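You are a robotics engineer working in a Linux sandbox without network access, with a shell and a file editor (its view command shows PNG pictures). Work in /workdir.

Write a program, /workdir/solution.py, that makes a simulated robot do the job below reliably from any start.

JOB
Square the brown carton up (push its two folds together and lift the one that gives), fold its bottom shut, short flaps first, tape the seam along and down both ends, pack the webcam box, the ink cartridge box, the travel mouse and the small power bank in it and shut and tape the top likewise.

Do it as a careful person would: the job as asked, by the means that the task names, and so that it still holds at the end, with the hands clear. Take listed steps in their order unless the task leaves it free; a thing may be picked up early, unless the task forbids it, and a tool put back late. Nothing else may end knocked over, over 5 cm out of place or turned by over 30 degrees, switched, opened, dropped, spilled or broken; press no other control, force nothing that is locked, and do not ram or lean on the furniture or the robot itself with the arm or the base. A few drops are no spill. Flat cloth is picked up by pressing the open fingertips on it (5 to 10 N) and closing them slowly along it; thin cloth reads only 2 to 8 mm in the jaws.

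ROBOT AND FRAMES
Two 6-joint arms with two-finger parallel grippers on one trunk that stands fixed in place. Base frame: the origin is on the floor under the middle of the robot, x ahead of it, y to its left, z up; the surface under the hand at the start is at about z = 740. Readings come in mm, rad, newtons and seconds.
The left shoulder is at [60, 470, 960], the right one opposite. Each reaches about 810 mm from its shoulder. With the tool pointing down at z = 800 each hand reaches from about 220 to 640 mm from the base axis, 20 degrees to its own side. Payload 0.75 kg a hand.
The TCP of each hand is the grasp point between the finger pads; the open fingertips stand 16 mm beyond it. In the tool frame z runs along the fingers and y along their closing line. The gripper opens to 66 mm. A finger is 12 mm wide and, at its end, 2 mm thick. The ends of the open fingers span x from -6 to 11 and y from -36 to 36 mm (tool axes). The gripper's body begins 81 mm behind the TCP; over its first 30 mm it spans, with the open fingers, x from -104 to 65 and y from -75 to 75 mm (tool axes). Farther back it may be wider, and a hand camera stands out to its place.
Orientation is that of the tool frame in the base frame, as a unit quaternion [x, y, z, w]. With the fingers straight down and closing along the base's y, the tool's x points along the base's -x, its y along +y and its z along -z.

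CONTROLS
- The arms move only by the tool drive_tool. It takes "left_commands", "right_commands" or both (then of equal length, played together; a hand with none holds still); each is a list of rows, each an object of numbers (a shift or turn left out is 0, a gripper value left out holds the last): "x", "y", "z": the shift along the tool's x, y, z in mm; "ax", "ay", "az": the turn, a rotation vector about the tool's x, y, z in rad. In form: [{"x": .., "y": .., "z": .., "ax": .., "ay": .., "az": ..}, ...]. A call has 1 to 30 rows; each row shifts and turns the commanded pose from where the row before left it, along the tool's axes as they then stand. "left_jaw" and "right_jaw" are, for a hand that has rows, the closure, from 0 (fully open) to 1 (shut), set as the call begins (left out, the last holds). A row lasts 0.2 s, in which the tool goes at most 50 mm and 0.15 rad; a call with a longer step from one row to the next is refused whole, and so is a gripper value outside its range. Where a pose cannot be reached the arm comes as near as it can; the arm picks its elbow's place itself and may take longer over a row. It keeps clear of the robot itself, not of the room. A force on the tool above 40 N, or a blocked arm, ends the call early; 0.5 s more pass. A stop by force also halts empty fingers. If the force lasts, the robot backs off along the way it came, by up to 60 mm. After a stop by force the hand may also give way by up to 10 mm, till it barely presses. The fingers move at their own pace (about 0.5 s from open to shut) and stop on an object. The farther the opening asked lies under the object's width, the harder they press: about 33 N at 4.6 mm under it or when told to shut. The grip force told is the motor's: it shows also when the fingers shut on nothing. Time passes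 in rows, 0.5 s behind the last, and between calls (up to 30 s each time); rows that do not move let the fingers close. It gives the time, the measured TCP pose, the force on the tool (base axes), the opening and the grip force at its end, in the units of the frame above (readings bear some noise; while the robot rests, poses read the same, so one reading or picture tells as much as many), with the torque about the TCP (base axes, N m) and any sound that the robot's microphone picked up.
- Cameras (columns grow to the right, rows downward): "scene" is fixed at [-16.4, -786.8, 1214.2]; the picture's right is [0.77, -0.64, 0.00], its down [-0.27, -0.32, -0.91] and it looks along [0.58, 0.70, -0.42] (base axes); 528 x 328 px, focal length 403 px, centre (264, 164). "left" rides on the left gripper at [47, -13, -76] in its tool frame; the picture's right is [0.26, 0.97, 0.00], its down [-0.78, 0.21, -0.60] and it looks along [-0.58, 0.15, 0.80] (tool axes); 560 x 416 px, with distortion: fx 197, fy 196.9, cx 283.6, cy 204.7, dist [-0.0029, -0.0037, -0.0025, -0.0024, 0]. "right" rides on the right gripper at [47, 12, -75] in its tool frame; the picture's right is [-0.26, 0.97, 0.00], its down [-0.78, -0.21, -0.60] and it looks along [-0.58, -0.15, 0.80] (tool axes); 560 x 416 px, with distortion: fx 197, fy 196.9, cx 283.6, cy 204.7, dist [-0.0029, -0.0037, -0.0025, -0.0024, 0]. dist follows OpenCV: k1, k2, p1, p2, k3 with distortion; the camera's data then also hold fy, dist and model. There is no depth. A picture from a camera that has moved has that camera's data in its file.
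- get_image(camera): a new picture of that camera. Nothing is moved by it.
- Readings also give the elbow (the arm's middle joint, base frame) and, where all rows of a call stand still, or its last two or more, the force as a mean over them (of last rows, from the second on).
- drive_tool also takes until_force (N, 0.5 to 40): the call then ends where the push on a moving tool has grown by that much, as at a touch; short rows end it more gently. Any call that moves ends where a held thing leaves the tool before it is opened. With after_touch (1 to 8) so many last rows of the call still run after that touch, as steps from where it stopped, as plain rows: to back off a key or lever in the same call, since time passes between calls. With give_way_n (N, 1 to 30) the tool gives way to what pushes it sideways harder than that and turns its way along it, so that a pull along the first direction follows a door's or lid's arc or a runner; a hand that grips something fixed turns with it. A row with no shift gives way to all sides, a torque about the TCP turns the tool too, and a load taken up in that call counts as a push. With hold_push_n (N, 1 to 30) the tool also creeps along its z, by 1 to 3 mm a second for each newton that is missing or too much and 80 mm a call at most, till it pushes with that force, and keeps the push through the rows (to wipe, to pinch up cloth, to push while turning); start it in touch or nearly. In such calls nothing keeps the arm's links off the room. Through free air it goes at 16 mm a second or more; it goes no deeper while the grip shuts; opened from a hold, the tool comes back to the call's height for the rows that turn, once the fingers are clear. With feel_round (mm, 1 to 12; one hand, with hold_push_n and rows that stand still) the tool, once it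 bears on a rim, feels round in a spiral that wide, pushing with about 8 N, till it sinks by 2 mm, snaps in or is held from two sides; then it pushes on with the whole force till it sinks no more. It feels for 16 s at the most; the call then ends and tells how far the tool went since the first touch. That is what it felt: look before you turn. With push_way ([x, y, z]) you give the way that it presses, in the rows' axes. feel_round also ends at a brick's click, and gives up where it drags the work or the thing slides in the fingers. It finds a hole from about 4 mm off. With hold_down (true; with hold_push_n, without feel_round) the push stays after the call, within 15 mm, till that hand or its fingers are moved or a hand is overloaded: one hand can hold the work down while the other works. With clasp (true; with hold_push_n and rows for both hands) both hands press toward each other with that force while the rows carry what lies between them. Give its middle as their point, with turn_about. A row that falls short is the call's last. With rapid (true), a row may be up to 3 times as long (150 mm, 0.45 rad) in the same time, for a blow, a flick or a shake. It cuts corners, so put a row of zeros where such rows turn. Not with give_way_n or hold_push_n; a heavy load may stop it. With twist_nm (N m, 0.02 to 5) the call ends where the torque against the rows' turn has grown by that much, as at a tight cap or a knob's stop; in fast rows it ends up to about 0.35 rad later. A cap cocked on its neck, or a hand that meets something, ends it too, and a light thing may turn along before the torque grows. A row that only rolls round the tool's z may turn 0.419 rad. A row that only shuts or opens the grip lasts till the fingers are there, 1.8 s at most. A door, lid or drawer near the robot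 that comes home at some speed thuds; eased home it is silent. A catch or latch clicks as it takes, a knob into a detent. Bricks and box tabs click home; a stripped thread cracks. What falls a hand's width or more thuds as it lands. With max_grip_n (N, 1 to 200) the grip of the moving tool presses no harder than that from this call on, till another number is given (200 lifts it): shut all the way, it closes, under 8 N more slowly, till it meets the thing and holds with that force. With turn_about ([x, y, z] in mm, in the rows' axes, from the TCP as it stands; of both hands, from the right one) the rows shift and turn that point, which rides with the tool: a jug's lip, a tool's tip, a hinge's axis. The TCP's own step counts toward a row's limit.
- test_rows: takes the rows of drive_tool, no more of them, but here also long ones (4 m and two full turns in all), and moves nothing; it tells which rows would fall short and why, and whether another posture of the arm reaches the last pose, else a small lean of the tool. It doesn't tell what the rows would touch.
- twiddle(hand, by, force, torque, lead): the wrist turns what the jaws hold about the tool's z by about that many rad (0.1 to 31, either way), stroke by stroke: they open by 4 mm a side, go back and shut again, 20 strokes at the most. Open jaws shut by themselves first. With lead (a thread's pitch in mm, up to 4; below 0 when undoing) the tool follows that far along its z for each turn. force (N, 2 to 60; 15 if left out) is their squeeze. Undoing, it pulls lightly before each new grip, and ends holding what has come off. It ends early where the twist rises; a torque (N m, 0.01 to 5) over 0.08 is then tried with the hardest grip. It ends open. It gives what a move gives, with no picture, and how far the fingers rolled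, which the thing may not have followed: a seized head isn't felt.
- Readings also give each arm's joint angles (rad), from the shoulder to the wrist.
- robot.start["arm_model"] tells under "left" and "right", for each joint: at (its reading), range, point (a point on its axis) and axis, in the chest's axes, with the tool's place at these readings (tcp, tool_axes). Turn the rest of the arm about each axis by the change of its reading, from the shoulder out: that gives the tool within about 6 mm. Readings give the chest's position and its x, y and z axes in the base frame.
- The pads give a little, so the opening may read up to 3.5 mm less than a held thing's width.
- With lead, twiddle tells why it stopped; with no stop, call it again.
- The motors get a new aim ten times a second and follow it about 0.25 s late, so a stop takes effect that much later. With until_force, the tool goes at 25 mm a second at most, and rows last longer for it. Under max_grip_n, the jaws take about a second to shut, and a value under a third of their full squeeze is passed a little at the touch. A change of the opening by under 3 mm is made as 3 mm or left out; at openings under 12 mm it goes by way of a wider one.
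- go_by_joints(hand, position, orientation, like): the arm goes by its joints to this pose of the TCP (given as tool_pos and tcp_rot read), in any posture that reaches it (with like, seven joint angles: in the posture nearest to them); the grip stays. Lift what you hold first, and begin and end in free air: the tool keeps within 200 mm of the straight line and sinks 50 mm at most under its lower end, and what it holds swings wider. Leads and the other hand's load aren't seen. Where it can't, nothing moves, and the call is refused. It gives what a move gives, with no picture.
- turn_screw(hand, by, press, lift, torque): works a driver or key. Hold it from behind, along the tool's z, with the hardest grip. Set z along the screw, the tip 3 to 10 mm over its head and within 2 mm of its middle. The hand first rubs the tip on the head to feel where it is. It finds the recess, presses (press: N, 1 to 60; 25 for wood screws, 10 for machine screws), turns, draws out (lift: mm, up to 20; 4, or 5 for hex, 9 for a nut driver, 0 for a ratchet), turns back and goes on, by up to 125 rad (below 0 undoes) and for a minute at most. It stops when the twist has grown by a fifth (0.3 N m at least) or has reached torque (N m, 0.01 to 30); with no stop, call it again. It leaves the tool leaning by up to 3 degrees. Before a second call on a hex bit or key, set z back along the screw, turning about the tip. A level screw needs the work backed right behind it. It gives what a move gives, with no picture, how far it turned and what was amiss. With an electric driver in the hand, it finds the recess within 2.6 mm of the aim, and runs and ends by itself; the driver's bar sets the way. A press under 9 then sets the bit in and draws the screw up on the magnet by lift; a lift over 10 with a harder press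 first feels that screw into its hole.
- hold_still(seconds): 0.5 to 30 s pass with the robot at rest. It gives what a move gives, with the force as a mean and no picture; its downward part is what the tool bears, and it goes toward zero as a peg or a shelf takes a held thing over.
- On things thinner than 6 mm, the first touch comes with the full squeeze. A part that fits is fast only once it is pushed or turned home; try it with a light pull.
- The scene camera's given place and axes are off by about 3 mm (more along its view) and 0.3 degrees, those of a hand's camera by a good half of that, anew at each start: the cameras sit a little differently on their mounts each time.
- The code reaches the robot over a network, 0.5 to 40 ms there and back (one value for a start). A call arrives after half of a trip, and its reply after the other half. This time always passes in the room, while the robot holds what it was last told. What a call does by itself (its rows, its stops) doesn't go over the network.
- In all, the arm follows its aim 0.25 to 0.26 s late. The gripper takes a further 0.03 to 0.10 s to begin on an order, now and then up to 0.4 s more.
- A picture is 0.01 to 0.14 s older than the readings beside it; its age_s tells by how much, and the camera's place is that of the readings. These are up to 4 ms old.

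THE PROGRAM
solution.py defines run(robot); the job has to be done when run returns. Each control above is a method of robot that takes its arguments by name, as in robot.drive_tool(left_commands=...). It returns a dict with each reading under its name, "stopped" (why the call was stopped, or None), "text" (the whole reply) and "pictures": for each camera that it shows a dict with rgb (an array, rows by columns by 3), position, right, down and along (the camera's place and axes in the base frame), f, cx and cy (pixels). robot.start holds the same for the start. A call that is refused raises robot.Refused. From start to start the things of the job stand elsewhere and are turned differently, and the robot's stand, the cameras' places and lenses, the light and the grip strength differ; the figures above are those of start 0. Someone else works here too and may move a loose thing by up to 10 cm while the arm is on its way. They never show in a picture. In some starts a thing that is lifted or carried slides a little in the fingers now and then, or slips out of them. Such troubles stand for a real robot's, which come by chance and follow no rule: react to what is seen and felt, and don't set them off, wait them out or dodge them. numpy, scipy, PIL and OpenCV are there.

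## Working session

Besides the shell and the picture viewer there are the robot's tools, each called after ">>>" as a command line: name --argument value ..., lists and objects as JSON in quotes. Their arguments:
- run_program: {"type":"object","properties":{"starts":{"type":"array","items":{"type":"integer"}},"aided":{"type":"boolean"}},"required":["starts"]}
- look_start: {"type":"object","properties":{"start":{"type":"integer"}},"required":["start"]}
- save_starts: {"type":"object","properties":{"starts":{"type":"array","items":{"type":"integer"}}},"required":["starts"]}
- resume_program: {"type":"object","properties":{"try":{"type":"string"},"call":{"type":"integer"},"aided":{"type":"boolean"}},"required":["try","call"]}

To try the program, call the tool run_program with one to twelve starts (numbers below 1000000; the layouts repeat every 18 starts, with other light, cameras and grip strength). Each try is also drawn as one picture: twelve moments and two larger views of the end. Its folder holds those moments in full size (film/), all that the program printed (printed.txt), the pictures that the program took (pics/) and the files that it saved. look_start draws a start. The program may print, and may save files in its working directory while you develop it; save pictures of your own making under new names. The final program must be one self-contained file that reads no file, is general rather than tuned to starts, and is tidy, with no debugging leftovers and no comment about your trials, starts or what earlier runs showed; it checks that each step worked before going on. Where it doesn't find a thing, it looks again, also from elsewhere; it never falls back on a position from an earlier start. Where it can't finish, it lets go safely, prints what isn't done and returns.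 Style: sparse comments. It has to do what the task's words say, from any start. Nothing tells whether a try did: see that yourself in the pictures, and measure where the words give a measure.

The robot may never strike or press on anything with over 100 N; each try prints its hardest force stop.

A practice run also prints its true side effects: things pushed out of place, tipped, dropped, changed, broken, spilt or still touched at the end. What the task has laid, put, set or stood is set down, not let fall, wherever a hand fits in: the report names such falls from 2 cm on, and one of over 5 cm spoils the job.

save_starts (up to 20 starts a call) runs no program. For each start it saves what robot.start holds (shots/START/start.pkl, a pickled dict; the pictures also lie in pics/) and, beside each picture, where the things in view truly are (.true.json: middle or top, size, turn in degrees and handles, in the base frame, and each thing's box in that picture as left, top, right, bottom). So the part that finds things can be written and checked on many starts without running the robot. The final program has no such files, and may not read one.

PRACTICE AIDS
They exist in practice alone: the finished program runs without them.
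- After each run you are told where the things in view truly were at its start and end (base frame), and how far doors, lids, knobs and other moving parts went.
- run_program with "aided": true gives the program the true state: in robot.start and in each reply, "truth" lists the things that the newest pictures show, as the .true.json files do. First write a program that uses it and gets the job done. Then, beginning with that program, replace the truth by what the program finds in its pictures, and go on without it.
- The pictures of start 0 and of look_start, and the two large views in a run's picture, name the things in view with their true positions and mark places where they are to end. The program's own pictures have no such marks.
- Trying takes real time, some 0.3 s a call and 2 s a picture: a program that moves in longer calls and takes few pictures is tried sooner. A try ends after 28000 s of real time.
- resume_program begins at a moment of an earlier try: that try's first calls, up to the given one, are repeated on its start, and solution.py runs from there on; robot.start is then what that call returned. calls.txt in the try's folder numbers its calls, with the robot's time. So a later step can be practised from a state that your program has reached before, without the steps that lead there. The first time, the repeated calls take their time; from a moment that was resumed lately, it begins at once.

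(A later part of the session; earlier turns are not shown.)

```bash
cd /workdir; sed -n '140,560p' src/p5_steps.py
```

```text
            seen = find_outline(views, item.attitudes(), self.plan, near)
        self.items[name] = seen or item
        return seen

    def view_of(self, spot, distance=280, lean=12, swing=0):
        self.travel(left=self.left.gaze(spot, distance, lean, self.left.radial(spot) + swing), left_jaw=0)
        return self.body.look('left')

    def search_item(self, name):
        """Looks for an item from above, then from other sides and farther afield, where a find is looked at again."""
        known, views = self.items[name], []
        for *stand, reach in ((280, 12, 0, 140), (330, 15, -45, 180), (420, 25, 0, 300), (420, 20, 35, 450)):
            views += self.view_of(known.pose[0], *stand)
            seen = self.see_item(name, views, reach)
            if seen and (reach < 200 or self.see_item(name, self.view_of(seen.pose[0]), 60)):
                return self.items[name]
            self.items[name] = known
        raise Missing(f'the {name} is not found')


class Handling(Workplace):
    """Moves the things that are to be packed."""

    PACKING_PITCH = 25

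    def blocks_but(self, name):
        return [item.block() for item in self.items.values() if item.name != name]

    def raised(self, pose):
        return moved(pose, 115 * EZ - 25 * toward(self.left.radial(pose[0])))

    def grip_merit(self, item, pose, carton=None):
        points = placed(HAND_POINTS, pose)
        return min(self.left.ease(pose), self.left.ease(self.raised(pose)), 40,
                   4 * room(points, self.blocks_but(item.name)),
                   2 * (room(points, [(carton or self.carton).block()]) - 5))

    def best_grip(self, item, pitches=(10, 0, 25, 38), carton=None):
        grips = [item.grip(pitch, turn) for pitch in pitches for turn in (0, 180)]
        return max(((self.grip_merit(item, grip, carton), grip) for grip in grips), key=lambda option: option[0])

    def is_parked(self, item, margin=0):
        """Out of the way of the work on the carton, and where it can be taken for packing."""
        outline = placed(corners(*((-size / 2, size / 2) for size in item.size)), item.pose)
        limit = np.interp(np.abs(outline[:, 0] - self.station[0]), (100, 150, 190), (235, 170, 90))
        standing = self.at_station(True)
        standing = replace(standing, pose=moved(standing.pose, 20 * EY))
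        return ((outline[:, 1] > limit + margin).all()
                and self.best_grip(item, [self.PACKING_PITCH], standing)[0] > 3 + margin)

    def parking_for(self, item):
        """Free places for the item, the handiest first."""
        bare = cv2.distanceTransform(self.bare.astype(np.uint8), cv2.DIST_L2, 5) * self.plan.CELL
        spots = self.plan.points[::4, ::4][bare[::4, ::4] > item.size[1] / 2 + 4]
        spots = spots[(spots[:, 1] > 120) & (np.linalg.norm(spots - self.left.shoulder, axis=1) < 700)]
        on_white = spots[:, 1] > self.plan.y[self.wooden.any(axis=0)][-1]
        at_edge = spots[:, 0] < self.plan.x[self.wooden.any(axis=1)][0] + 60
        costs = np.linalg.norm(spots - vec(430, 270, TABLE), axis=1) + 250 * on_white * (item.colour == 'white')
        costs += 150 * at_edge
        for spot in spots[np.argsort(costs)]:
            for yaw in (-90, -65, -40, -115, 0):
                parked = replace(item, pose=(spot, rot(EZ, yaw)))
                ends = placed(corners((-1, -0.5, 0, 0.5, 1), (-1, 0, 1), (0,)) * item.size / 2, parked.pose)
                cells = np.round((ends[:, :2] - (self.plan.x[0], self.plan.y[0])) / self.plan.CELL).astype(int)
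                if ((cells < bare.shape).all() and bare[cells[:, 0], cells[:, 1]].min() > 6
                        and room(ends + 10 * EZ, self.blocks_but(item.name)) > 42 and self.is_parked(parked, 13)):
                    yield parked

    def draw_nearer(self, item):
        """Slides an item toward the left arm under a fingertip."""
        way = toward(self.left.radial(item.pose[0]) + 180)
        top = item.pose[0] + item.size[2] * EZ - 0.25 * item.size[1] * way * (not item.rounded)
        hand = 'left' if self.left.ease(self.left.touching(top)) > -12 else 'right'
        arm, length = self.body.arms[hand], np.clip(norm((top - self.left.shoulder)[:2]) - 560, 40, 110)
        if hand == 'right':
            self.travel(left=ASIDE['left'])
        self.travel(**{hand: arm.touching(top + 50 * EZ), hand + '_jaw': 1})
        self.body.go(rest=1, **{hand: arm.touching(top + 15 * EZ)})
        self.body.settle(hand)
        self.body.go(step=10, rest=1,
                     **{hand: [arm.touching(top - 11 * EZ + share * length * way) for share in (0, 0.5, 1)]})
        self.body.lift(70, hand)
        self.items[item.name] = replace(item, pose=moved(item.pose, 0.8 * length * way))
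        if hand == 'right':
            self.watch('right')

    def pick(self, name, pitches=(10, 0, 25, 38)):
        """Takes an item up. While it is carried, its name and its pose in the hand are known."""
        body = self.body
        for attempt in range(7):
            item = self.search_item(name)
            _, grip = self.best_grip(item, pitches)
            if self.left.ease(grip) < 0 and norm((item.pose[0] - self.left.shoulder)[:2]) > 545:
                self.draw_nearer(item)
                continue
            self.travel(left=self.raised(grip))
            above = moved(grip, (item.bite + 24) * EZ)
            body.go(left=above, step=20, rest=1)
            body.settle('left', within=1.5)
            if self.still_there(item, body.look('left'), max(0.36, 0.55 - 0.08 * attempt)):
                body.go(left=grip, step=14, rest=1)
                body.grip('left', 0, 20)
                if abs(body.opening('left') - item.size[1]) < 7:
                    position, rotation = joined(inverse(body.pose('left')), item.pose)
                    self.carried = name, (position * (1, 0, 1), rotation)
                    body.load['left'] = placed(item.shape()[0].points, self.carried[1])
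                    body.go(left=[above, self.raised(grip)], step=22)
                    return
                body.grip('left', 66)
            body.go(left=[above, self.raised(grip)], step=22)
        raise Setback(f'the {name} could not be gripped')

    def still_there(self, item, views, sure):
        pose, quality = fit(views, item.shape(), item.pose, sliding(12, 8))
        return quality > sure and abs((pose[0] - item.pose[0]) @ item.pose[1][:, 1]) < 7

    def check_held(self):
        name, held = self.carried
        if self.body.opening('left') < self.items[name].size[1] - 12:
            self.release(66)
            raise Setback(f'the {name} has slipped out')

    def release(self, width):
        self.body.grip('left', width, 20)
        self.body.load['left'], self.carried = np.zeros((0, 3)), None

    def put_down(self):
        body, (name, held) = self.body, self.carried
        for parked in self.parking_for(self.items[name]):
            poses = [joined((parked.pose[0], parked.pose[1] @ rot(EZ, turn)), inverse(held)) for turn in (0, 180)]
            pose = max(poses, key=lambda pose: self.grip_merit(parked, pose))
            if self.grip_merit(parked, pose) > 0:
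                break
        else:
            parked, pose = self.items[name], joined(self.items[name].pose, inverse(held))
        self.check_held()
        self.travel(left=self.raised(pose))
        self.items[name] = parked
        self.check_held()
        body.go(left=[moved(pose, 60 * EZ), moved(pose, 25 * EZ)], step=20, rest=1)
        body.settle('left')
        body.go(left=moved(pose, -4 * EZ), step=10, rest=1)
        self.release(66)
        body.go(left=[moved(pose, 55 * EZ), self.raised(pose)], step=22)

    def park(self, name):
        self.pick(name)
        self.put_down()

    def clear_table(self):
        self.watch('right')
        for _ in range(2 * len(self.items)):
            if self.handled:
                self.search_item(self.handled)
            astray = [item for item in self.items.values() if not self.is_parked(item)]
            if not astray:
                return True
            self.handled = max(astray, key=lambda item: self.best_grip(item)[0] + item.pose[0][1] / 50).name
            self.park(self.handled)
        raise Setback('the things are still in the way')

    def stow(self, name, x, tilt, floor):
        """Sets an item down in the carton, across it, with the hand tilted away from the nearer end."""
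        body = self.body
        self.locate(self.watch('left'))
        self.recentre(28)
        carton = self.carton
        if self.best_grip(self.search_item(name), [self.PACKING_PITCH])[0] < 0:
            self.park(name)
        self.pick(name, [self.PACKING_PITCH])
        held, (along, across, _) = self.carried[1], carton.pose[1].T

        def pose(x, y, z, tilt):
            return carton.rim(x, y, z), rot(across, -tilt) @ tool(carton.yaw - 90, self.PACKING_PITCH)

        self.travel(left=pose(0, 150, 190, 10))
        body.go(left=[pose(0, -10, 175, 10), pose(0, -15, 135, 10)], step=25, rest=1)
        self.check_held()
        down = pose(x, -30, floor - 98 - (tool(0, self.PACKING_PITCH) @ held[0])[2] + 20 * sin(tilt), tilt)
        above = moved(down, (carton.rim(0, 0, 40)[2] - down[0][2]) * (EZ - 0.5 * sin(tilt) * along))
        body.go(left=above, step=15, rest=1)
        body.settle('left')
        body.go(left=down, step=10, rest=1)
        self.check_held()
        self.release(min(66, self.items[name].size[1] + 8))
        body.go(left=[above, pose(0, -15, 150, 10)], step=20)

    def is_packed(self, name):
        """Looks into the carton for the item's colour. It takes more of white, since labels are white too."""
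        carton, item = self.carton, self.items[name]
        view, = self.view_of(carton.rim(0, 0, -10), 330, 14)
        inside = carton.rim(0, 0, -45) + corners(range(-100, 101, 4), range(-68, 69, 4), (0,)) @ carton.pose[1].T
        area = 16 * view.read(coloured(view.shades(), item.colour), inside[None]).sum()
        return area > (0.66 if item.colour == 'white' else 0.12) * item.size[0] * item.size[1]

    def pack(self):
        ink, webcam, mouse, bank = self.items
        for name, x, tilt, base in ((ink, -14, 0, None), (webcam, 49, 14, None), (mouse, 51, 14, webcam),
                                    (bank, -7, 0, ink)):
            if name not in self.packed:
                with suppress(Missing):
                    self.stow(name, x, tilt, self.items[base].size[2] if base else 0)
                if not self.is_packed(name):
                    raise Setback(f'the {name} is not seen in the carton')
                self.packed.add(name)
        return True


class Shaping(Workplace):
    """Opens the carton up and turns it about."""

    OVERBEND = 128

    def drag(self, goal):
        """Slides the flat carton along under the fingertips."""
        for attempt in range(6):
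            start, turn = self.carton.spot, wrap(-90 - self.carton.yaw)
            if norm(goal - start) < 20 + 4 * attempt and abs(turn) < 4 + 1.5 * attempt:
                return
            turn += np.clip(turn, -4, 4)
            spots, shift = {'left': -85, 'right': 115}, goal - start
            if self.left.ease(self.left.touching(start - 85 * toward(self.carton.yaw))) < 0:
                spots, shift, turn = {'right': 0}, shift * max(0.4, 1 - 60 / norm(shift)), 0

            def poses(share, height):
                along = toward(self.carton.yaw + share ** 2 * turn)
                return {hand: self.body.arms[hand].touching(start + share * shift + x * along + height * EZ)
                        for hand, x in spots.items()}

            if 'left' not in spots:
                self.travel(left=ASIDE['left'])
            self.travel(**poses(0, 70), **{hand + '_jaw': 1 for hand in spots})
            self.body.go(step=15, rest=1, **poses(0, -4))
            self.body.go(step=15, rest=1, **{hand: [poses(share, -4)[hand] for share in (0.3, 0.55, 0.8, 1)]
                                             for hand in spots})
            self.body.go(**poses(1, 70))
            self.carton = Carton.lying(start + shift, self.carton.yaw + turn, 2)
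            self.locate(self.watch(*HANDS), shift=45, turn=16)
        raise Setback('the flat carton does not slide to its place')

    def stop_finger(self, lean, depth=8):
        along = toward(self.carton.yaw)
        return on(self.carton.spot - 122 * along - depth * EZ, tool(self.carton.yaw, lean, -90))

    def pop(self, lean):
        """Pushes the folds together, harder each time, and lifts the right one till it gives."""
        body, flat = self.body, self.carton

        def finger(overlap, height):
            return on(flat.spot + (268 - overlap) * toward(flat.yaw) + height * EZ, tool(flat.yaw + 190, lean),
                      BACK_OF_TIP)

        self.travel(left=moved(self.stop_finger(30), 75 * EZ), right=finger(-12, 65), left_jaw=1, right_jaw=1)
        body.settle(*HANDS)
        body.go(left=self.stop_finger(30), right=finger(-12, -4), step=15, rest=1)
        level = placed(vec(*BACK_OF_TIP), body.pose('right'))[2] - TABLE + 2.5
        for overlap in (30, 38, 46, 55):
            body.go(right=[finger(-10, level), finger(overlap - 8, level), finger(overlap - 3, 18), finger(overlap, 33)],
                    step=8, rest=3)
            views = body.look(*CAMERAS)
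            self.carton = max((flat.sheared(shear) for shear in range(2, 40, 3)), key=lambda c: c.evidence(views, 3))
            if self.carton.shear > 7:
                return True
            body.go(right=[finger(-5, 30), finger(-10, -4)], step=15)
        body.lift(70, *HANDS)
        self.carton = flat
        return False

    def raise_walls(self):
        """Leads the fold up its arc, then bends the walls past square so that they spring back to it."""
        body, yaw = self.body, self.carton.yaw
        along = toward(yaw)

        def finger(angle, push, down=0):
            wall = cos(angle) * along + sin(angle) * EZ
            point = self.carton.spot + 110 * along + 3 * EZ + (150 - down) * wall
            return on(point - push * unit(220 * along + 150 * wall), tool(yaw + 190, 33), FRONT_OF_TIP)

        def presser(angle, height):
            point = self.carton.spot + (30 + 150 * cos(angle)) * along + (6 + 150 * sin(angle) + height) * EZ
            return on(point, tool(yaw, 25, -90))

        for angle, push, lean in ((20, 28, 30), (35, 26, 33), (50, 24, 38), (65, 22, 44), (78, 20, 48), (90, 18, 50)):
            if angle > self.carton.shear:
                body.go(left=self.stop_finger(lean, 6), right=finger(angle, push), step=8, rest=1)
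        body.go(right=finger(92, 12, 10), step=8, rest=1)
        aside = self.carton.spot - 180 * along
        body.go(left=[on(aside + 40 * EZ, tool(yaw, 45, -90)), on(aside - 20 * along + 200 * EZ, tool(yaw, 30, -90))])
        if self.see_shear(body.look(*CAMERAS), range(2, 100, 7)) < 60:
            raise Setback('the walls have not risen')
        body.go(left=[presser(92, 30), presser(94, -26)], step=14, rest=1)
        body.go(right=finger(87, -60, -40), step=15)
        top, angle, short = body.pose('left')[0][2], 94, 20
        while short > 2 and angle < 140:
            angle += min(12, 0.7 * short + 1)
            body.go(left=presser(angle, -24 + 0.35 * (angle - 105)), step=10, rest=2)
            short = self.OVERBEND - 90 - np.degrees(np.arccos(min(1, 1 - (top - body.pose('left')[0][2]) / 150)))
        body.wait(1.5)
        body.go(left=[presser(angle, -14) for angle in (120, 105, 90)], step=7, rest=1)
        body.go(left=presser(90, 70))

    def square_up(self):
        views = self.watch(*HANDS)
        if self.carton.shear < 5 and self.carton.fitted(views, 30, 8)[1] < 0.33:
            self.carton = find_flat_carton(views) or self.carton
        if self.see_shear(views, range(2, 115, 7), 110) > 70:
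            return True
        if self.carton.shear < 12:
            self.carton = self.carton.sheared(2)
            self.drag(vec(max(380, self.station[0] - 10), -20, TABLE))
        if self.carton.shear >= 12 or self.pop(next(self.leans)):
            self.raise_walls()

    def reorient(self, move, goal):
        """Makes the move unless the carton is seen upright or lying as the goal is."""
        self.locate(self.watch(*HANDS), self.carton, *self.doubts, shift=45, turn=16)
        self.doubts = []
        if self.carton.upright == goal.upright:
            return True
        self.doubts = [goal]
        move(goal)
        self.carton, self.doubts = goal, [self.carton]

    def stand_up(self, taped):
        return self.reorient(self.lift_by_flap, self.at_station(taped))

    def lay_down(self):
        return self.reorient(self.tip_over, Carton.lying(self.station + vec(15, -113, 0), 0, lower=(90,) * 4))

    def lift_by_flap(self, standing):
        """Pinches the topmost flap at one end of the lying carton and sets the carton on its other end."""
        body, lying = self.body, self.carton
        along, outward = lying.pose[1][:, 0], (1 if standing.lower[0] else -1) * lying.pose[1][:, 2]
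        hinge = lying.pose[0] + 77 * sin(lying.shear) * EZ + 75 * cos(lying.shear) * along + 50.5 * outward
        foot = standing.pose[0][2] - TABLE

        def pinch(bend, lean, back=0):
            flap = cos(bend) * outward + sin(bend) * EZ
            fingers = sin(lean) * along - cos(lean) * flap
            return hinge + 50 * flap - back * fingers, frame(fingers, np.cross(along, fingers))

        def carried(share, lift=25, back=0):
            turn = rot(EZ, share ** 1.3 * wrap(standing.yaw - 4 - lying.yaw)) @ rot(np.cross(outward, EZ), 90 * share)
            centre = lying.pose[0] + share * (standing.pose[0] - foot / 7 * EX - lying.pose[0])
            centre[0] -= 30 * sin(180 * share)
            centre[2] = TABLE + 77 * cos(90 * share) + foot * sin(90 * share) + lift
            position, rotation = pinch(20 - 18 * share, 22 + 10 * share, back)
            return centre + turn @ (position - lying.pose[0]), turn @ rotation

        self.travel(left=pinch(20, 22, 70), left_jaw=0)
        body.settle('left')
        body.go(left=pinch(20, 22), step=18, rest=1)
        body.grip('left', 0)
        body.go(left=[carried(share) for share in (0.15, 0.3, 0.45, 0.6, 0.8, 1)], step=22, rest=2)
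        body.settle('left', within=6)
        body.go(left=carried(1, -2), step=8, rest=1)
        body.grip('left', 40)
        body.go(left=carried(1, 0, 90), step=20)

    def tip_over(self, lying):
        """Squeezes the standing carton between the hands and lays it on its long wall."""
        body, goal = self.body, lying.spot + 113 * EY

        def poses(angle, **details):
            return self.clasp(goal, 0, angle, **details)

        self.slide(goal, 0)
        for angle in (15, 30, 45, 60):
            self.through(poses(angle - 7, force=6), poses(angle, force=6), step=12, rest=1)
        self.through(poses(66, force=2), dict(poses(72), left=poses(70, gap=40)['left']), step=15)
        body.go(right=[poses(angle, height=height)['right'] for angle, height in ((80, 160), (86, 195))], step=15)
        body.go(right=moved(poses(86, height=215)['right'], 120 * EZ))


class Closing(Workplace):
    """Folds the flaps at the upper end."""

    STIFFNESS = 0.1, 0.24

    def finger(self, hand, flap, along, angle, out, off=3):
        """Shut fingers on the outer face of a flap."""
        carton, side = self.carton, self.body.arms[hand].side
        if flap > 1:
            rotation = tool(carton.yaw + (-65 if side > 0 else 85), 36, -90 * side)
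        else:
            tilt = rot(carton.pose[1][:, 1], -side * np.interp(angle, (80, 165), ((24, 10)[flap], 2)))
            pitch = np.interp(angle - out / 8, (-15, 60), ((12, 36)[flap], 15 if flap and along < 0 else 12))
            rotation = tilt @ tool(carton.yaw - 90 * side, pitch)
        return on(carton.on_flap(flap, angle, out, along, off), rotation)

    def pushing(self, hand, flap, along, angle, out, force):
        pose = self.finger(hand, flap, along, angle, out)
        push = force * self.carton.flap_way(flap, angle + 90)
        return self.body.arms[hand].bearing(pose, push, placed(vec(*TIP), pose))

    def above(self, hand, flap, along):
        return self.finger(hand, flap, along, min(self.carton.upper[flap], 40) / 2, 118, 36)

    def miss(self, hand, flap, along, angle, out):
        """The way from the fingertip to its place on the flap."""
        return self.carton.on_flap(flap, angle, out, along, 3) - placed(vec(*TIP), self.body.pose(hand))

    def bend(self, **jobs):
        """Folds flaps, each job being a flap, a place along it and an angle. Flaps folded less than flat end pressed.

        The fingers keep in step and at first slide toward the hinges, so that they press the carton down
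        rather than push it away."""
        body, rest = self.body, {flap: min(self.carton.upper[flap], last - 25) for flap, _, last in jobs.values()}
        body.go(rest=1, **{hand: [self.above(hand, flap, along), self.finger(hand, flap, along, rest[flap], 65, 16)]
                           for hand, (flap, along, _) in jobs.items()})
        body.settle(*jobs)
        trim = dict.fromkeys(jobs, np.zeros(3))
        for turn in (3, 12, 22, 33, 46, 60, 75, 90, 110, 130, 145, 165):
            out = np.interp(turn, (3, 60), (63, 52))
            aims = {hand: (flap, along, min(rest[flap] + turn, last), out - 4 * (flap < 2))
                    for hand, (flap, along, last) in jobs.items()}
            forces = {hand: 1 + self.STIFFNESS[flap > 1] * min(angle - rest[flap], 45)
                      for hand, (flap, _, angle, _) in aims.items()}
            for _ in range(3):
                body.go(step=12, rest=1, **{hand: moved(self.pushing(hand, *aims[hand], forces[hand]), trim[hand])
                                            for hand in jobs})
```

```bash
cd /workdir; sed -n '560,1002p' src/p5_steps.py; cat src/p6_job.py
```

```text
                                            for hand in jobs})
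                misses = {hand: self.miss(hand, *aim) for hand, aim in aims.items()}
                trim = {hand: capped(trim[hand] + 0.7 * misses[hand], 28) for hand in jobs}
                if max(map(norm, misses.values())) < 7:
                    break
            if max(map(norm, misses.values())) > 19:
                raise Setback('a flap is caught')
            if all(aims[hand][2] == jobs[hand][2] for hand in jobs):
                break
        pressing = {hand: moved(self.pushing(hand, flap, along, last + 13, 50, 18), trim[hand] * (1, 1, 0))
                    for hand, (flap, along, last) in jobs.items() if last <= 90}
        if pressing:
            body.go(step=12, rest=1, **pressing)

    def fold_short_flaps(self, hold_far):
        """Bends them in well past flat, since they spring back. The far one may be held down instead."""
        jobs = {'left': (0, -14, 153), 'right': (1, -21, 90) if hold_far else (1, 14, 153)}
        self.travel(left_jaw=1, right_jaw=1, **{hand: self.above(hand, *jobs[hand][:2]) for hand in HANDS})
        self.bend(**jobs)
        self.body.wait(4)
        stages = (130, 47), (80, 47), (15, 115)
        self.body.go(step=20, **{hand: [self.finger(hand, *jobs[hand][:2], *stage) for stage in stages]
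                                 for hand in HANDS[:2 - hold_far]})
        self.carton = replace(self.carton, upper=(90, 90) + self.carton.upper[2:])

    def fold_long_flaps(self, **places):
        self.bend(**{hand: (2 + HANDS.index(hand), x, 78) for hand, x in places.items()})
        for hand in places:
            self.carton = self.carton.folded(2 + HANDS.index(hand), 88)

    def let_rise(self, hand, x):
        flap = 2 + HANDS.index(hand)
        self.body.go(**{hand: [self.finger(hand, flap, x, 45, 55, 10), self.finger(hand, flap, x, 10, 95, 0)]})
        self.carton = self.carton.folded(flap, 47)

    def straddling(self, angle, off):
        return on(self.carton.on_flap(2, angle, 42, -50, off), tool(self.carton.yaw - 10, 35), (9, 33, 16))

    def straddle(self, x):
        """While the right hand keeps its flap down, the left one comes to hold both."""
        body = self.body
        self.let_rise('left', x)
        body.go(left=self.straddling(30, 75), left_jaw=0, rest=1)
        self.carton = replace(self.carton, shear=90)
        self.see_flaps(body.look(*CAMERAS), [2, 3], range(0, 95, 7))
        if self.carton.upper[3] < 62 or self.carton.upper[2] < 20:
            raise Setback('the long flaps have not folded')
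        body.settle('left')
        body.go(left=[self.straddling(35, 25), self.straddling(65, 0), self.straddling(90, -22)], step=15, rest=1)
        body.go(right=self.finger('right', 3, 50, 90, 40, 80))
        self.carton = replace(self.carton, upper=(90, 90, 88, 88))
        height = (body.pose('left')[0] - self.straddling(90, 0)[0])[2]
        if self.see_flaps(self.watch('right'), [3], range(20, 95, 7)) < 62 or height > 16:
            raise Setback('the long flaps are not held down')

    def close_empty(self):
        for _ in range(2 * (max(self.carton.upper[2:]) < 25)):
            self.fold_short_flaps(False)
            self.see_upper_end()
            if min(self.carton.upper[:2]) > 84:
                break
        if min(self.carton.upper[:2]) < 70 and max(self.carton.upper[2:]) < 25:
            raise Setback('the short flaps do not stay down')
        self.recentre()
        self.travel(left=self.above('left', 2, 0), right=self.above('right', 3, 0), left_jaw=1, right_jaw=1)
        lead = self.carton.upper[2] - self.carton.upper[3]
        for hands in [HANDS] if abs(lead) < 25 else zip(HANDS if lead > 0 else HANDS[::-1]):
            self.fold_long_flaps(**dict.fromkeys(hands, 0))
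        self.let_rise('right', 0)
        self.fold_long_flaps(right=55)
        self.straddle(0)

    def close_packed(self):
        """The far short flap has no room to be bent in, so it is held down till a long flap lies on it."""
        if self.carton.upper[2] < 25:
            self.fold_short_flaps(True)
        else:
            self.travel(left=self.above('left', 2, -20), right=self.above('right', 3, 55), left_jaw=1, right_jaw=1)
        self.fold_long_flaps(left=-20)
        self.body.lift(105, 'right')
        self.body.go(right=self.above('right', 3, 55), rest=1)
        if self.see_flaps(self.body.look(*CAMERAS), [2], range(0, 95, 7)) < 62:
            raise Setback('a long flap is caught on the short ones')
        self.fold_long_flaps(right=55)
        self.straddle(-20)

    def see_upper_end(self):
        views = self.watch(*HANDS)
        if not self.carton.lower[0]:
            self.see_shear(views, range(78, 109, 6))
        self.see_flaps(views, [2, 3])
        if max(self.carton.upper[2:]) < 40:
            self.see_flaps(views, [0, 1])

    def close(self):
        """Ends with the left hand holding the long flaps down."""
        self.recentre(20 if self.carton.lower[0] or min(self.carton.upper[:2]) > 75 else 65)
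        if self.carton.shut:
            self.travel(left=self.straddling(90, 70), left_jaw=0)
            self.body.settle('left')
            self.body.go(left=self.straddling(90, -22), step=15, rest=1)
        elif self.carton.lower[0]:
            self.close_packed()
        else:
            self.close_empty()


class Taping(Workplace):
    """Works the tape gun, which hangs from the right hand."""

    GRASP, PINCH = vec(46, 0, -1), vec(35, 0, -2)
    CANT = 2
    WALL, RIDE = 124, 12

    def in_hand(self, pivot):
        """The gun's pose in the hand once it has swung down about the pinch."""
        rotation = rot(EY, -pivot) @ np.diag(vec(1, -1, -1))
        return -rotation @ self.PINCH, rotation

    def grip_on_gun(self):
        point, yaw = placed(self.GRASP, self.gun), heading(self.gun[1][:, 0])
        poses = [(point, tool(yaw + 180 + skew)) for skew in (0, 3, -3, 6, -6, 9, -9, 12, -12, 15, -15)]
        return min(poses, key=lambda pose: max(171, abs(self.right.solve(self.body.command_for('right', pose))[5])))

    def see_gun(self):
        """Looks for it where it was, then round about. If it stands on edge, it is laid flat."""
        views = []
        for x, y, distance in ((0, 0, 330), (-70, 110, 430), (-70, -90, 430)):
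            spot = placed(vec(90, 0, 0), self.gun) + (x, y, 0)
            self.travel(right=self.right.gaze(spot, distance, 8), right_jaw=0)
            views += self.body.look('right', 'scene')
            gun, quality = find_gun(views, self.plan)
            if quality > 0.33:
                break
        else:
            gun, quality = find_fallen_gun(views, self.plan)
        if quality < 0.27:
            raise Setback('the tape gun is not found')
        self.gun = gun
        if gun[1][2, 2] < 0.5:
            self.lay_gun_flat()
            raise Setback('the tape gun stood on edge')

    def lay_gun_flat(self):
        """Takes it by the handle and leans it over toward its plate."""
        body, up, handle = self.body, self.gun[1][:, 2], placed(10 * EX, self.gun)
        edge, height = vec(*(handle - 28 * up)[:2], TABLE), max(22, handle[2] - TABLE)

        def pose(side, angle, back=0):
            turn = rot(np.cross(up, EZ), angle)
            return edge + turn @ (28 * up + (height + back) * EZ), turn @ frame(-EZ, side * up)

        side = max((1, -1), key=lambda side: min(self.right.ease(pose(side, angle)) for angle in (0, 50)))
        self.travel(right=pose(side, 0, 140))
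        body.go(right=pose(side, 0, 50), rest=1)
        body.settle('right')
        body.go(right=pose(side, 0), step=15, rest=1)
        body.grip('right', 0)
        body.go(right=[pose(side, 25), pose(side, 50)], step=10, rest=1)
        body.grip('right', 60)
        body.go(right=moved(pose(side, 50, 60), 60 * EZ), step=15)

    def grips_gun(self):
        return 10 < self.body.opening('right') < 40

    def take_gun(self, force=21):
        """Lifts it in a grip light enough for it to swing down, then grips it hard."""
        body = self.body
        self.see_gun()
        for _ in range(3):
            self.travel(right=moved(self.grip_on_gun(), 100 * EZ))
            body.go(right=moved(self.grip_on_gun(), 55 * EZ), rest=1)
            body.settle('right')
            freedom = np.diag(vec(12, 12, 6, 0, 0, 5))[[0, 1, 2, 5]]
            gun, quality = fit(body.look('right', 'scene'), GUN, self.gun, freedom)
            if quality > 0.3:
                self.gun = gun
                break
            body.lift(100, 'right')
            self.see_gun()
        grip = self.grip_on_gun()
        body.go(right=moved(grip, 35 * EZ), step=12, rest=1)
        body.settle('right', within=1.5)
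        body.go(right=grip, step=10, rest=1)
        body.settle('right')
        body.grip('right', 0, force)
        if not self.grips_gun():
            raise Setback('the tape gun is not in the hand')
        self.held, self.gun_home = self.in_hand(44), self.gun_home or self.gun
        body.load['right'] = placed(GUN_POINTS, self.held)
        body.go(right=moved(grip, 200 * EZ), step=16, rest=2)
        body.grip('right', 0)
        body.go(right=moved(grip, 250 * EZ), step=20)
        self.travel(right=ASIDE['right'])

    def see_gun_in_hand(self, views, span):
        """The gun's pose in the hand, where it turns about the pinch and may slide a little, or None."""
        hand, pinch = self.body.pose('right'), inverse(self.held)[0]
        shape = [Lump(lump.points - pinch) for lump in GUN]
        pivots = (self.pivot_of(self.held) + np.arange(-span, span + 1, 4)).clip(0, 68)
        gun = max((joined(hand, (np.zeros(3), self.in_hand(pivot)[1])) for pivot in pivots),
                  key=lambda pose: support(views, shape, pose, grain=6)[0][0])
        screens = [Lump(placed(lump.points, joined(inverse(gun), self.carton.pose))) for lump in self.carton.shape()]
        freedom = (np.kron(np.eye(2), gun[1].T) * vec(4, 0, 3, 0, 5, 0)[:, None])[::2]
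        gun, quality = fit(views, shape, gun, freedom, screens)
        return joined(inverse(hand), (placed(-pinch, gun), gun[1])) if quality > 0.25 else None

    @staticmethod
    def pivot_of(held):
        return heading(placed(ROLLER, held)[[0, 2]])

    def follow(self, view):
        """Follows the carton's small shifts in the scene camera, as the hands' cameras are too near."""
        seen, quality = (self.sighted or self.carton).fitted([view], 16, 8)
        if quality > 0.35:
            if self.sighted:
                change = joined(seen.pose, inverse(self.sighted.pose))
                self.carton = replace(self.carton, pose=joined(change, self.carton.pose))
            self.sighted = seen

    def sight(self, span=12):
        if not self.grips_gun():
            raise Setback('the tape gun has slipped out')
        views = self.body.look('left', 'scene')
        self.follow(views[-1])
        seen = self.see_gun_in_hand(views, span)
        self.held = seen or self.held
        return seen

    def fetch_gun(self):
        for force in (21, 17, 19):
            self.take_gun(force)
            self.travel(right=self.roller_at(120, 60, 4))
            if self.sight(44) and self.pivot_of(self.held) > 36:
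                return
            self.return_gun()
        raise Setback('the tape gun does not hang right')

    def cant_at(self, x):
        return np.interp(x, (110, 124), (self.CANT, 0))

    def roller_at(self, x, z, lean, push=(0, 0)):
        """The hand's pose with the roller over the seam, the handle leaning ahead, and pushing so."""
        along, across, _ = self.carton.pose[1].T
        point, force = self.carton.rim(x, 0, z), push[0] * along + push[1] * EZ
        gun = on(point, rot(across, -lean) @ np.c_[-EZ, along, -across] @ rot(EY, self.cant_at(x)), ROLLER)
        pose = self.right.bearing(joined(gun, inverse(self.held)), force, point)
        aside = (placed(ROLLER, joined(pose, self.held)) - point) @ across
        return moved(pose, -0.4 * (push[0] <= 0) * aside * across)

    def roller(self):
        """Where the roller is, measured from the middle of the upper rim."""
        point = placed(ROLLER, joined(self.body.pose('right'), self.held))
        return placed(point, inverse(self.carton.pose)) - 50.5 * EZ

    def steer(self, cant, gain=0.6):
        """Brings the roller back toward the seam and its axle back to level."""
        hand, across = self.body.pose('right'), self.carton.pose[1][:, 1]
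        gun = joined(hand, self.held)
        righting = gain * (cant - np.degrees(np.arcsin(gun[1][:, 0] @ across))) * np.cross(gun[1][:, 0], across)
        lever = placed(ROLLER, gun) - hand[0]
        shift, turn = self.body.bias['right']
        shift = shift + lever - rot(righting) @ lever - gain * np.clip(self.roller()[1], -8, 8) * across
        self.body.bias['right'] = shift, turn + righting

    def roll(self, *stages, step=12):
        """Leads the roller on, and tells whether tape has run out."""
        body = self.body
        body.heard = ''
        body.go(right=[self.roller_at(*stage) for stage in stages], step=step, rest=1)
        self.steer(self.cant_at(stages[-1][0]))
        return 'rip' in body.heard

    def hover(self, *stages):
        """Brings the roller to a place off the carton, truly in line with the seam."""
        self.body.go(right=[self.roller_at(*stage) for stage in stages], step=22, rest=1)
        self.body.settle('right')

    def lean_for(self, x, heights, leans):
        """The first of the leans that the arm reaches there, clear of the robot's deck and of what stands behind."""
        backdrop = KDTree(np.r_[self.backdrop, [vec(9999, 0, 0)] * 6])

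        def margin(pose):
            points = placed(np.r_[HAND_POINTS, placed(GUN_POINTS, self.held)], pose)
            return min(self.right.ease(pose) + 5, pose[0][2] - 903, backdrop.query(points, 6)[0][:, -1].min() - 32)

        return max(leans, key=lambda lean: min(0, *(margin(self.roller_at(x, z, lean)) for z in heights)))

    def tries(self):
        """Counts the tries at getting the tape to take; the later ones are made a little to either side."""
        for again, shift in enumerate((0, 0, 7, -14)):
            self.carton = replace(self.carton, pose=moved(self.carton.pose, shift * self.carton.pose[1][:, 1]))
            yield again
        raise Setback('the tape does not take')

    def tape_far_end(self):
        """A push across the handle pries the fingers, so it starts light and grows as the roller climbs to the top."""
        depth = -37 if self.carton.lower[0] else -41
        lean = self.lean_for(143, (10, depth - 8), range(-30, 7, 4))

        def climb(force, *heights):
            return any([self.roll((self.WALL, z, lean, (-force - more, 0))) for more, z in enumerate(heights)])

        self.hover((140, 32, lean / 2))
        for again in self.tries():
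            self.hover((143, self.roller()[2] + 6, lean), (144, 10, lean))
            self.sight()
            self.hover((142, depth, lean))
            if climb(5 + 1.5 * again, depth, depth + 20) and climb(7 + 1.5 * again, 0, 20 - lean / 4):
                return self.hover((118, 32, lean / 2), (98, 30, 0))

    def over_carton(self, x, y, z, turn=50):
        return on(self.carton.rim(x, y, z), tool(self.carton.yaw - turn, 38, -90))

    def roll_seam(self, start, goal):
        """Rolls along the top. The roller is set down afresh where it has strayed or no tape has run."""
        for again in self.tries():
            self.sight()
            x, y, z = self.roller()
            if again or z > 21 or abs(y) > 5:
                if z < 21:
                    self.hover((x, 30, 0))
                    self.sight()
                self.hover((start, 29, 0))
                self.roll((start - 5, self.RIDE, 0, (0, -15)))
            if self.roll((goal, self.RIDE, 0, (0, -15))):
                return

    def tape_top(self):
        """Once the tape holds the flaps, the left hand makes way."""
        self.roll_seam(97, 25)
        above = moved(self.body.pose('left'), 45 * EZ)
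        self.body.go(left=[above, moved(above, 130 * self.carton.pose[1][:, 1]), self.over_carton(-50, 160, 100, 65)])
        self.roll_seam(40, -39)
        self.roll_seam(-24, -100)
        self.roll((max(-126, -100 - (self.roller()[0] + 105)), self.RIDE, 0, (0, -15)))

    def sight_and_hold(self):
        """The left hand looks back at the gun, then holds the carton on the seam, where the push cannot turn it."""
        body = self.body
        body.go(left=on(vec(*self.carton.rim(-100, 45)[:2], 1025), tool(self.carton.yaw - 96, 22)), left_jaw=1, rest=1)
        self.sight()
        body.go(left=[self.over_carton(0, 50, 60), self.over_carton(0, 3, 20)], rest=1)
        body.settle('left')
        body.go(left=self.left.bearing(self.over_carton(0, 3, 0), -15 * EZ, self.carton.rim(0, 3)), step=8, rest=1)
        self.follow(*body.look('scene'))

    def tape_near_end(self):
        body, lean = self.body, self.lean_for(-self.WALL, (-50,), range(80, 55, -4))
        firm = np.clip(0.37 * body.reply['right_finger_force'], 7, 10)
        force, depth = np.interp(lean, (60, 80), (5, firm)), np.interp(lean, (60, 80), (-40, -56))

        def press(*heights, more=0):
            self.hover((-141, heights[0], lean))
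            laid = [self.roll((-self.WALL, z, lean, (force + more, 0))) for z in heights]
            self.hover((-143, heights[-1], lean))
            return any(laid)

        self.hover((-104, 32, 0), (-130, 30, 30), (-143, 8, lean))
        for again in self.tries():
            self.sight_and_hold()
            if press(-14, (depth - 14) / 2, more=1.5 * again):
                break
            self.hover((-143, 8, lean))
            body.go(left=self.over_carton(0, 50, 60))
        press(-30, depth, more=1)
        body.go(right=[self.roller_at(*stage) for stage in ((-155, -32, 55), (-175, 0, 25), (-160, 80, 0))], step=22)
        body.go(left=[self.over_carton(0, 10, 50), self.over_carton(30, 150, 120)])
        body.go(right=self.roller_at(-20, 95, 0))

    def lowering(self, skew, lean):
        """The hand's way in laying the gun down, roller first, so that it swings back to level."""
        yaw, pitch = heading(self.gun_home[1][:, 0]) + skew, self.pivot_of(self.held) - lean
        roller = placed(vec(100, 0, -3), self.gun_home) + 140 * toward(yaw)
        stages = [(pitch, 150), (pitch, 35)] + [(angle, 0) for angle in np.linspace(pitch, 0, 5)] + [(0, 100)]
        return [(roller + (208 * sin(angle) + height) * EZ - 208 * cos(angle) * toward(yaw), tool(yaw, lean, 180))
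                for angle, height in stages]

    def return_gun(self):
        body = self.body

        def merit(way):
            twist = np.ptp([self.right.solve(pose)[5] for pose in way])
            return min(-10, 90 - twist, *map(self.right.ease, way))

        leans = [lean for lean in (12, 0, 24) if lean < max(1, self.pivot_of(self.held) - 3)]
        way = max((self.lowering(*choice) for choice in product(sorted(range(-20, 21, 4), key=abs), leans)), key=merit)
        self.travel(right=ASIDE['right'])
        self.travel(right=way[0])
        body.go(right=way[1], rest=1)
        body.settle('right')
        with suppress(Setback):
            body.go(right=way[2:-1], step=15, rest=1)
        body.grip('right', 66)
        body.load['right'] = np.zeros((0, 3))
        self.held, self.gun = None, self.gun_home
        body.go(right=way[-1])

    def seal(self):
        """Up the far end, along the seam and down the near end, in one strip."""
        _, right, scene = self.watch('right')
        self.carton, self.sighted = replace(self.carton, upper=(90,) * 4), None
        self.locate([right, scene], shift=14, turn=7)
        self.follow(scene)
        self.fetch_gun()
        self.tape_far_end()
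        self.tape_top()
        self.tape_near_end()
        self.return_gun()

    def tape_length(self, views, start, way, normal):
        """How far tape, which is redder than card, runs unbroken from a point of the seam."""
        carton, steps = self.carton, np.arange(8, 216, 4)
        lanes = np.outer((-12, 0, 12, -52, -38, 38, 52), EY)
        points = carton.rim(*start) + (steps[:, None, None] * way + lanes) @ carton.pose[1].T
        covered = np.zeros(len(steps), bool)
        for view in views:
            if unit(view.position - points[0, 1]) @ carton.pose[1] @ normal > 0.15:
                tone = view.read(view.shades(), points) @ vec(1, -1, 0)
                covered |= ((np.median(tone[:, :3], axis=1) - np.median(tone[:, 3:], axis=1) > 0.05)
                            & (view.read(view.clear, points).min(axis=1) > 0.99))
        return 4 + 4 * int(np.argmin(np.r_[covered, False]))

    def tape_cover(self, views):
        self.locate(views, shift=20, turn=7)
        return [self.tape_length(views, *face) for face in (((113, 0, 0), -EZ, EX), ((108, 0, 3), -EX, EZ),
                                                            ((-113, 0, 0), -EZ, -EX))]

    def is_taped(self):
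        carton = self.carton
        self.travel(left=self.left.gaze(carton.rim(-90, 0, -10), 380, 35),
                    right=self.right.gaze(carton.rim(111, 0, -20), 270, 45, carton.yaw + 125))
        far, top, near = self.tape_cover(self.body.look(*CAMERAS))
        self.watch('right')
        return top >= 204 and min(far, near) >= 36

    def tidy_gun(self):
        self.see_gun()
        shift = placed(vec(100, 0, 0), self.gun) - placed(vec(100, 0, 0), self.gun_home)
        if norm(shift) < 35 and norm(turn_between(self.gun[1], self.gun_home[1])) < 25:
            return True
        self.take_gun()
        self.return_gun()


class Job(Handling, Shaping, Closing, Taping):
    """Each step looks first and acts only if its work is not done; it returns True once it sees that it is."""

    TRIES = 7

    def steps(self):
        return [('finding the things', self.survey),
                ('clearing room for the carton', self.clear_table),
                ('squaring the carton up', self.square_up),
                ('standing it bottom up', lambda: self.stand_up(False)),
                ('shutting and taping its bottom', self.shut),
                ('laying it on its side', self.lay_down),
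                ('standing it on its bottom', lambda: self.stand_up(True)),
                ('packing it', self.pack),
                ('shutting and taping its top', self.shut),
                ('putting the tape gun back', self.tidy_gun)]

    def shut(self):
        if self.carton.shut and self.is_taped():
            return True
        self.see_upper_end()
        self.close()
        self.seal()

    def withdraw(self, hand):
        pose = self.body.pose(hand)
        back, height = -30 * pose[1][:, 2], 1020 - pose[0][2]
        if hand == 'right' and self.held:
            x, y, z = self.roller()
            back = 30 * np.sign(x) * self.carton.pose[1][:, 0] * (z < 5 and abs(y) < 110)
            height = 90 - z
        if height > 10:
            inward = 0.3 * height * toward(self.body.arms[hand].radial(pose[0]) + 180)
            self.body.go(step=20, rest=1, **{hand: [moved(pose, back), moved(pose, back + 0.7 * height * EZ),
                                                    moved(pose, back + height * EZ + inward)]})
        self.body.travel(**{hand: ASIDE[hand]})

    def back_off(self):
        """Gets the hands clear, and lays down what they hold."""
        body = self.body
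        if self.held and not self.grips_gun():
            self.held, body.load['right'] = None, np.zeros((0, 3))
        if not self.carried and 1.5 < body.opening('left') < 10:
            body.grip('left', 40)
        if not self.held and body.opening('right') > 1.5:
            body.grip('right', 66)
        for hand in 2 * (HANDS[::-1] if self.held else HANDS):
            with suppress(Setback):
                self.withdraw(hand)
        if self.carried:
            self.put_down()
        if self.held:
            self.return_gun()

    def recover(self, trouble):
        print('Setback:', trouble)
        for _ in range(3):
            with suppress(Exception):
                return self.back_off()

    def complete(self, step):
        for _ in range(self.TRIES):
            try:
                if step():
                    return True
            except Exception as trouble:
                self.recover(trouble)
        return False

    def run(self):
        steps = self.steps()
        while steps and self.complete(steps[0][1]):
            del steps[0]
        if steps:
            self.recover('no further try is left')
        print('Not done: ' + ', '.join(name for name, _ in steps) if steps else 'The job is done.')


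def run(robot):
    Job(robot).run()
```

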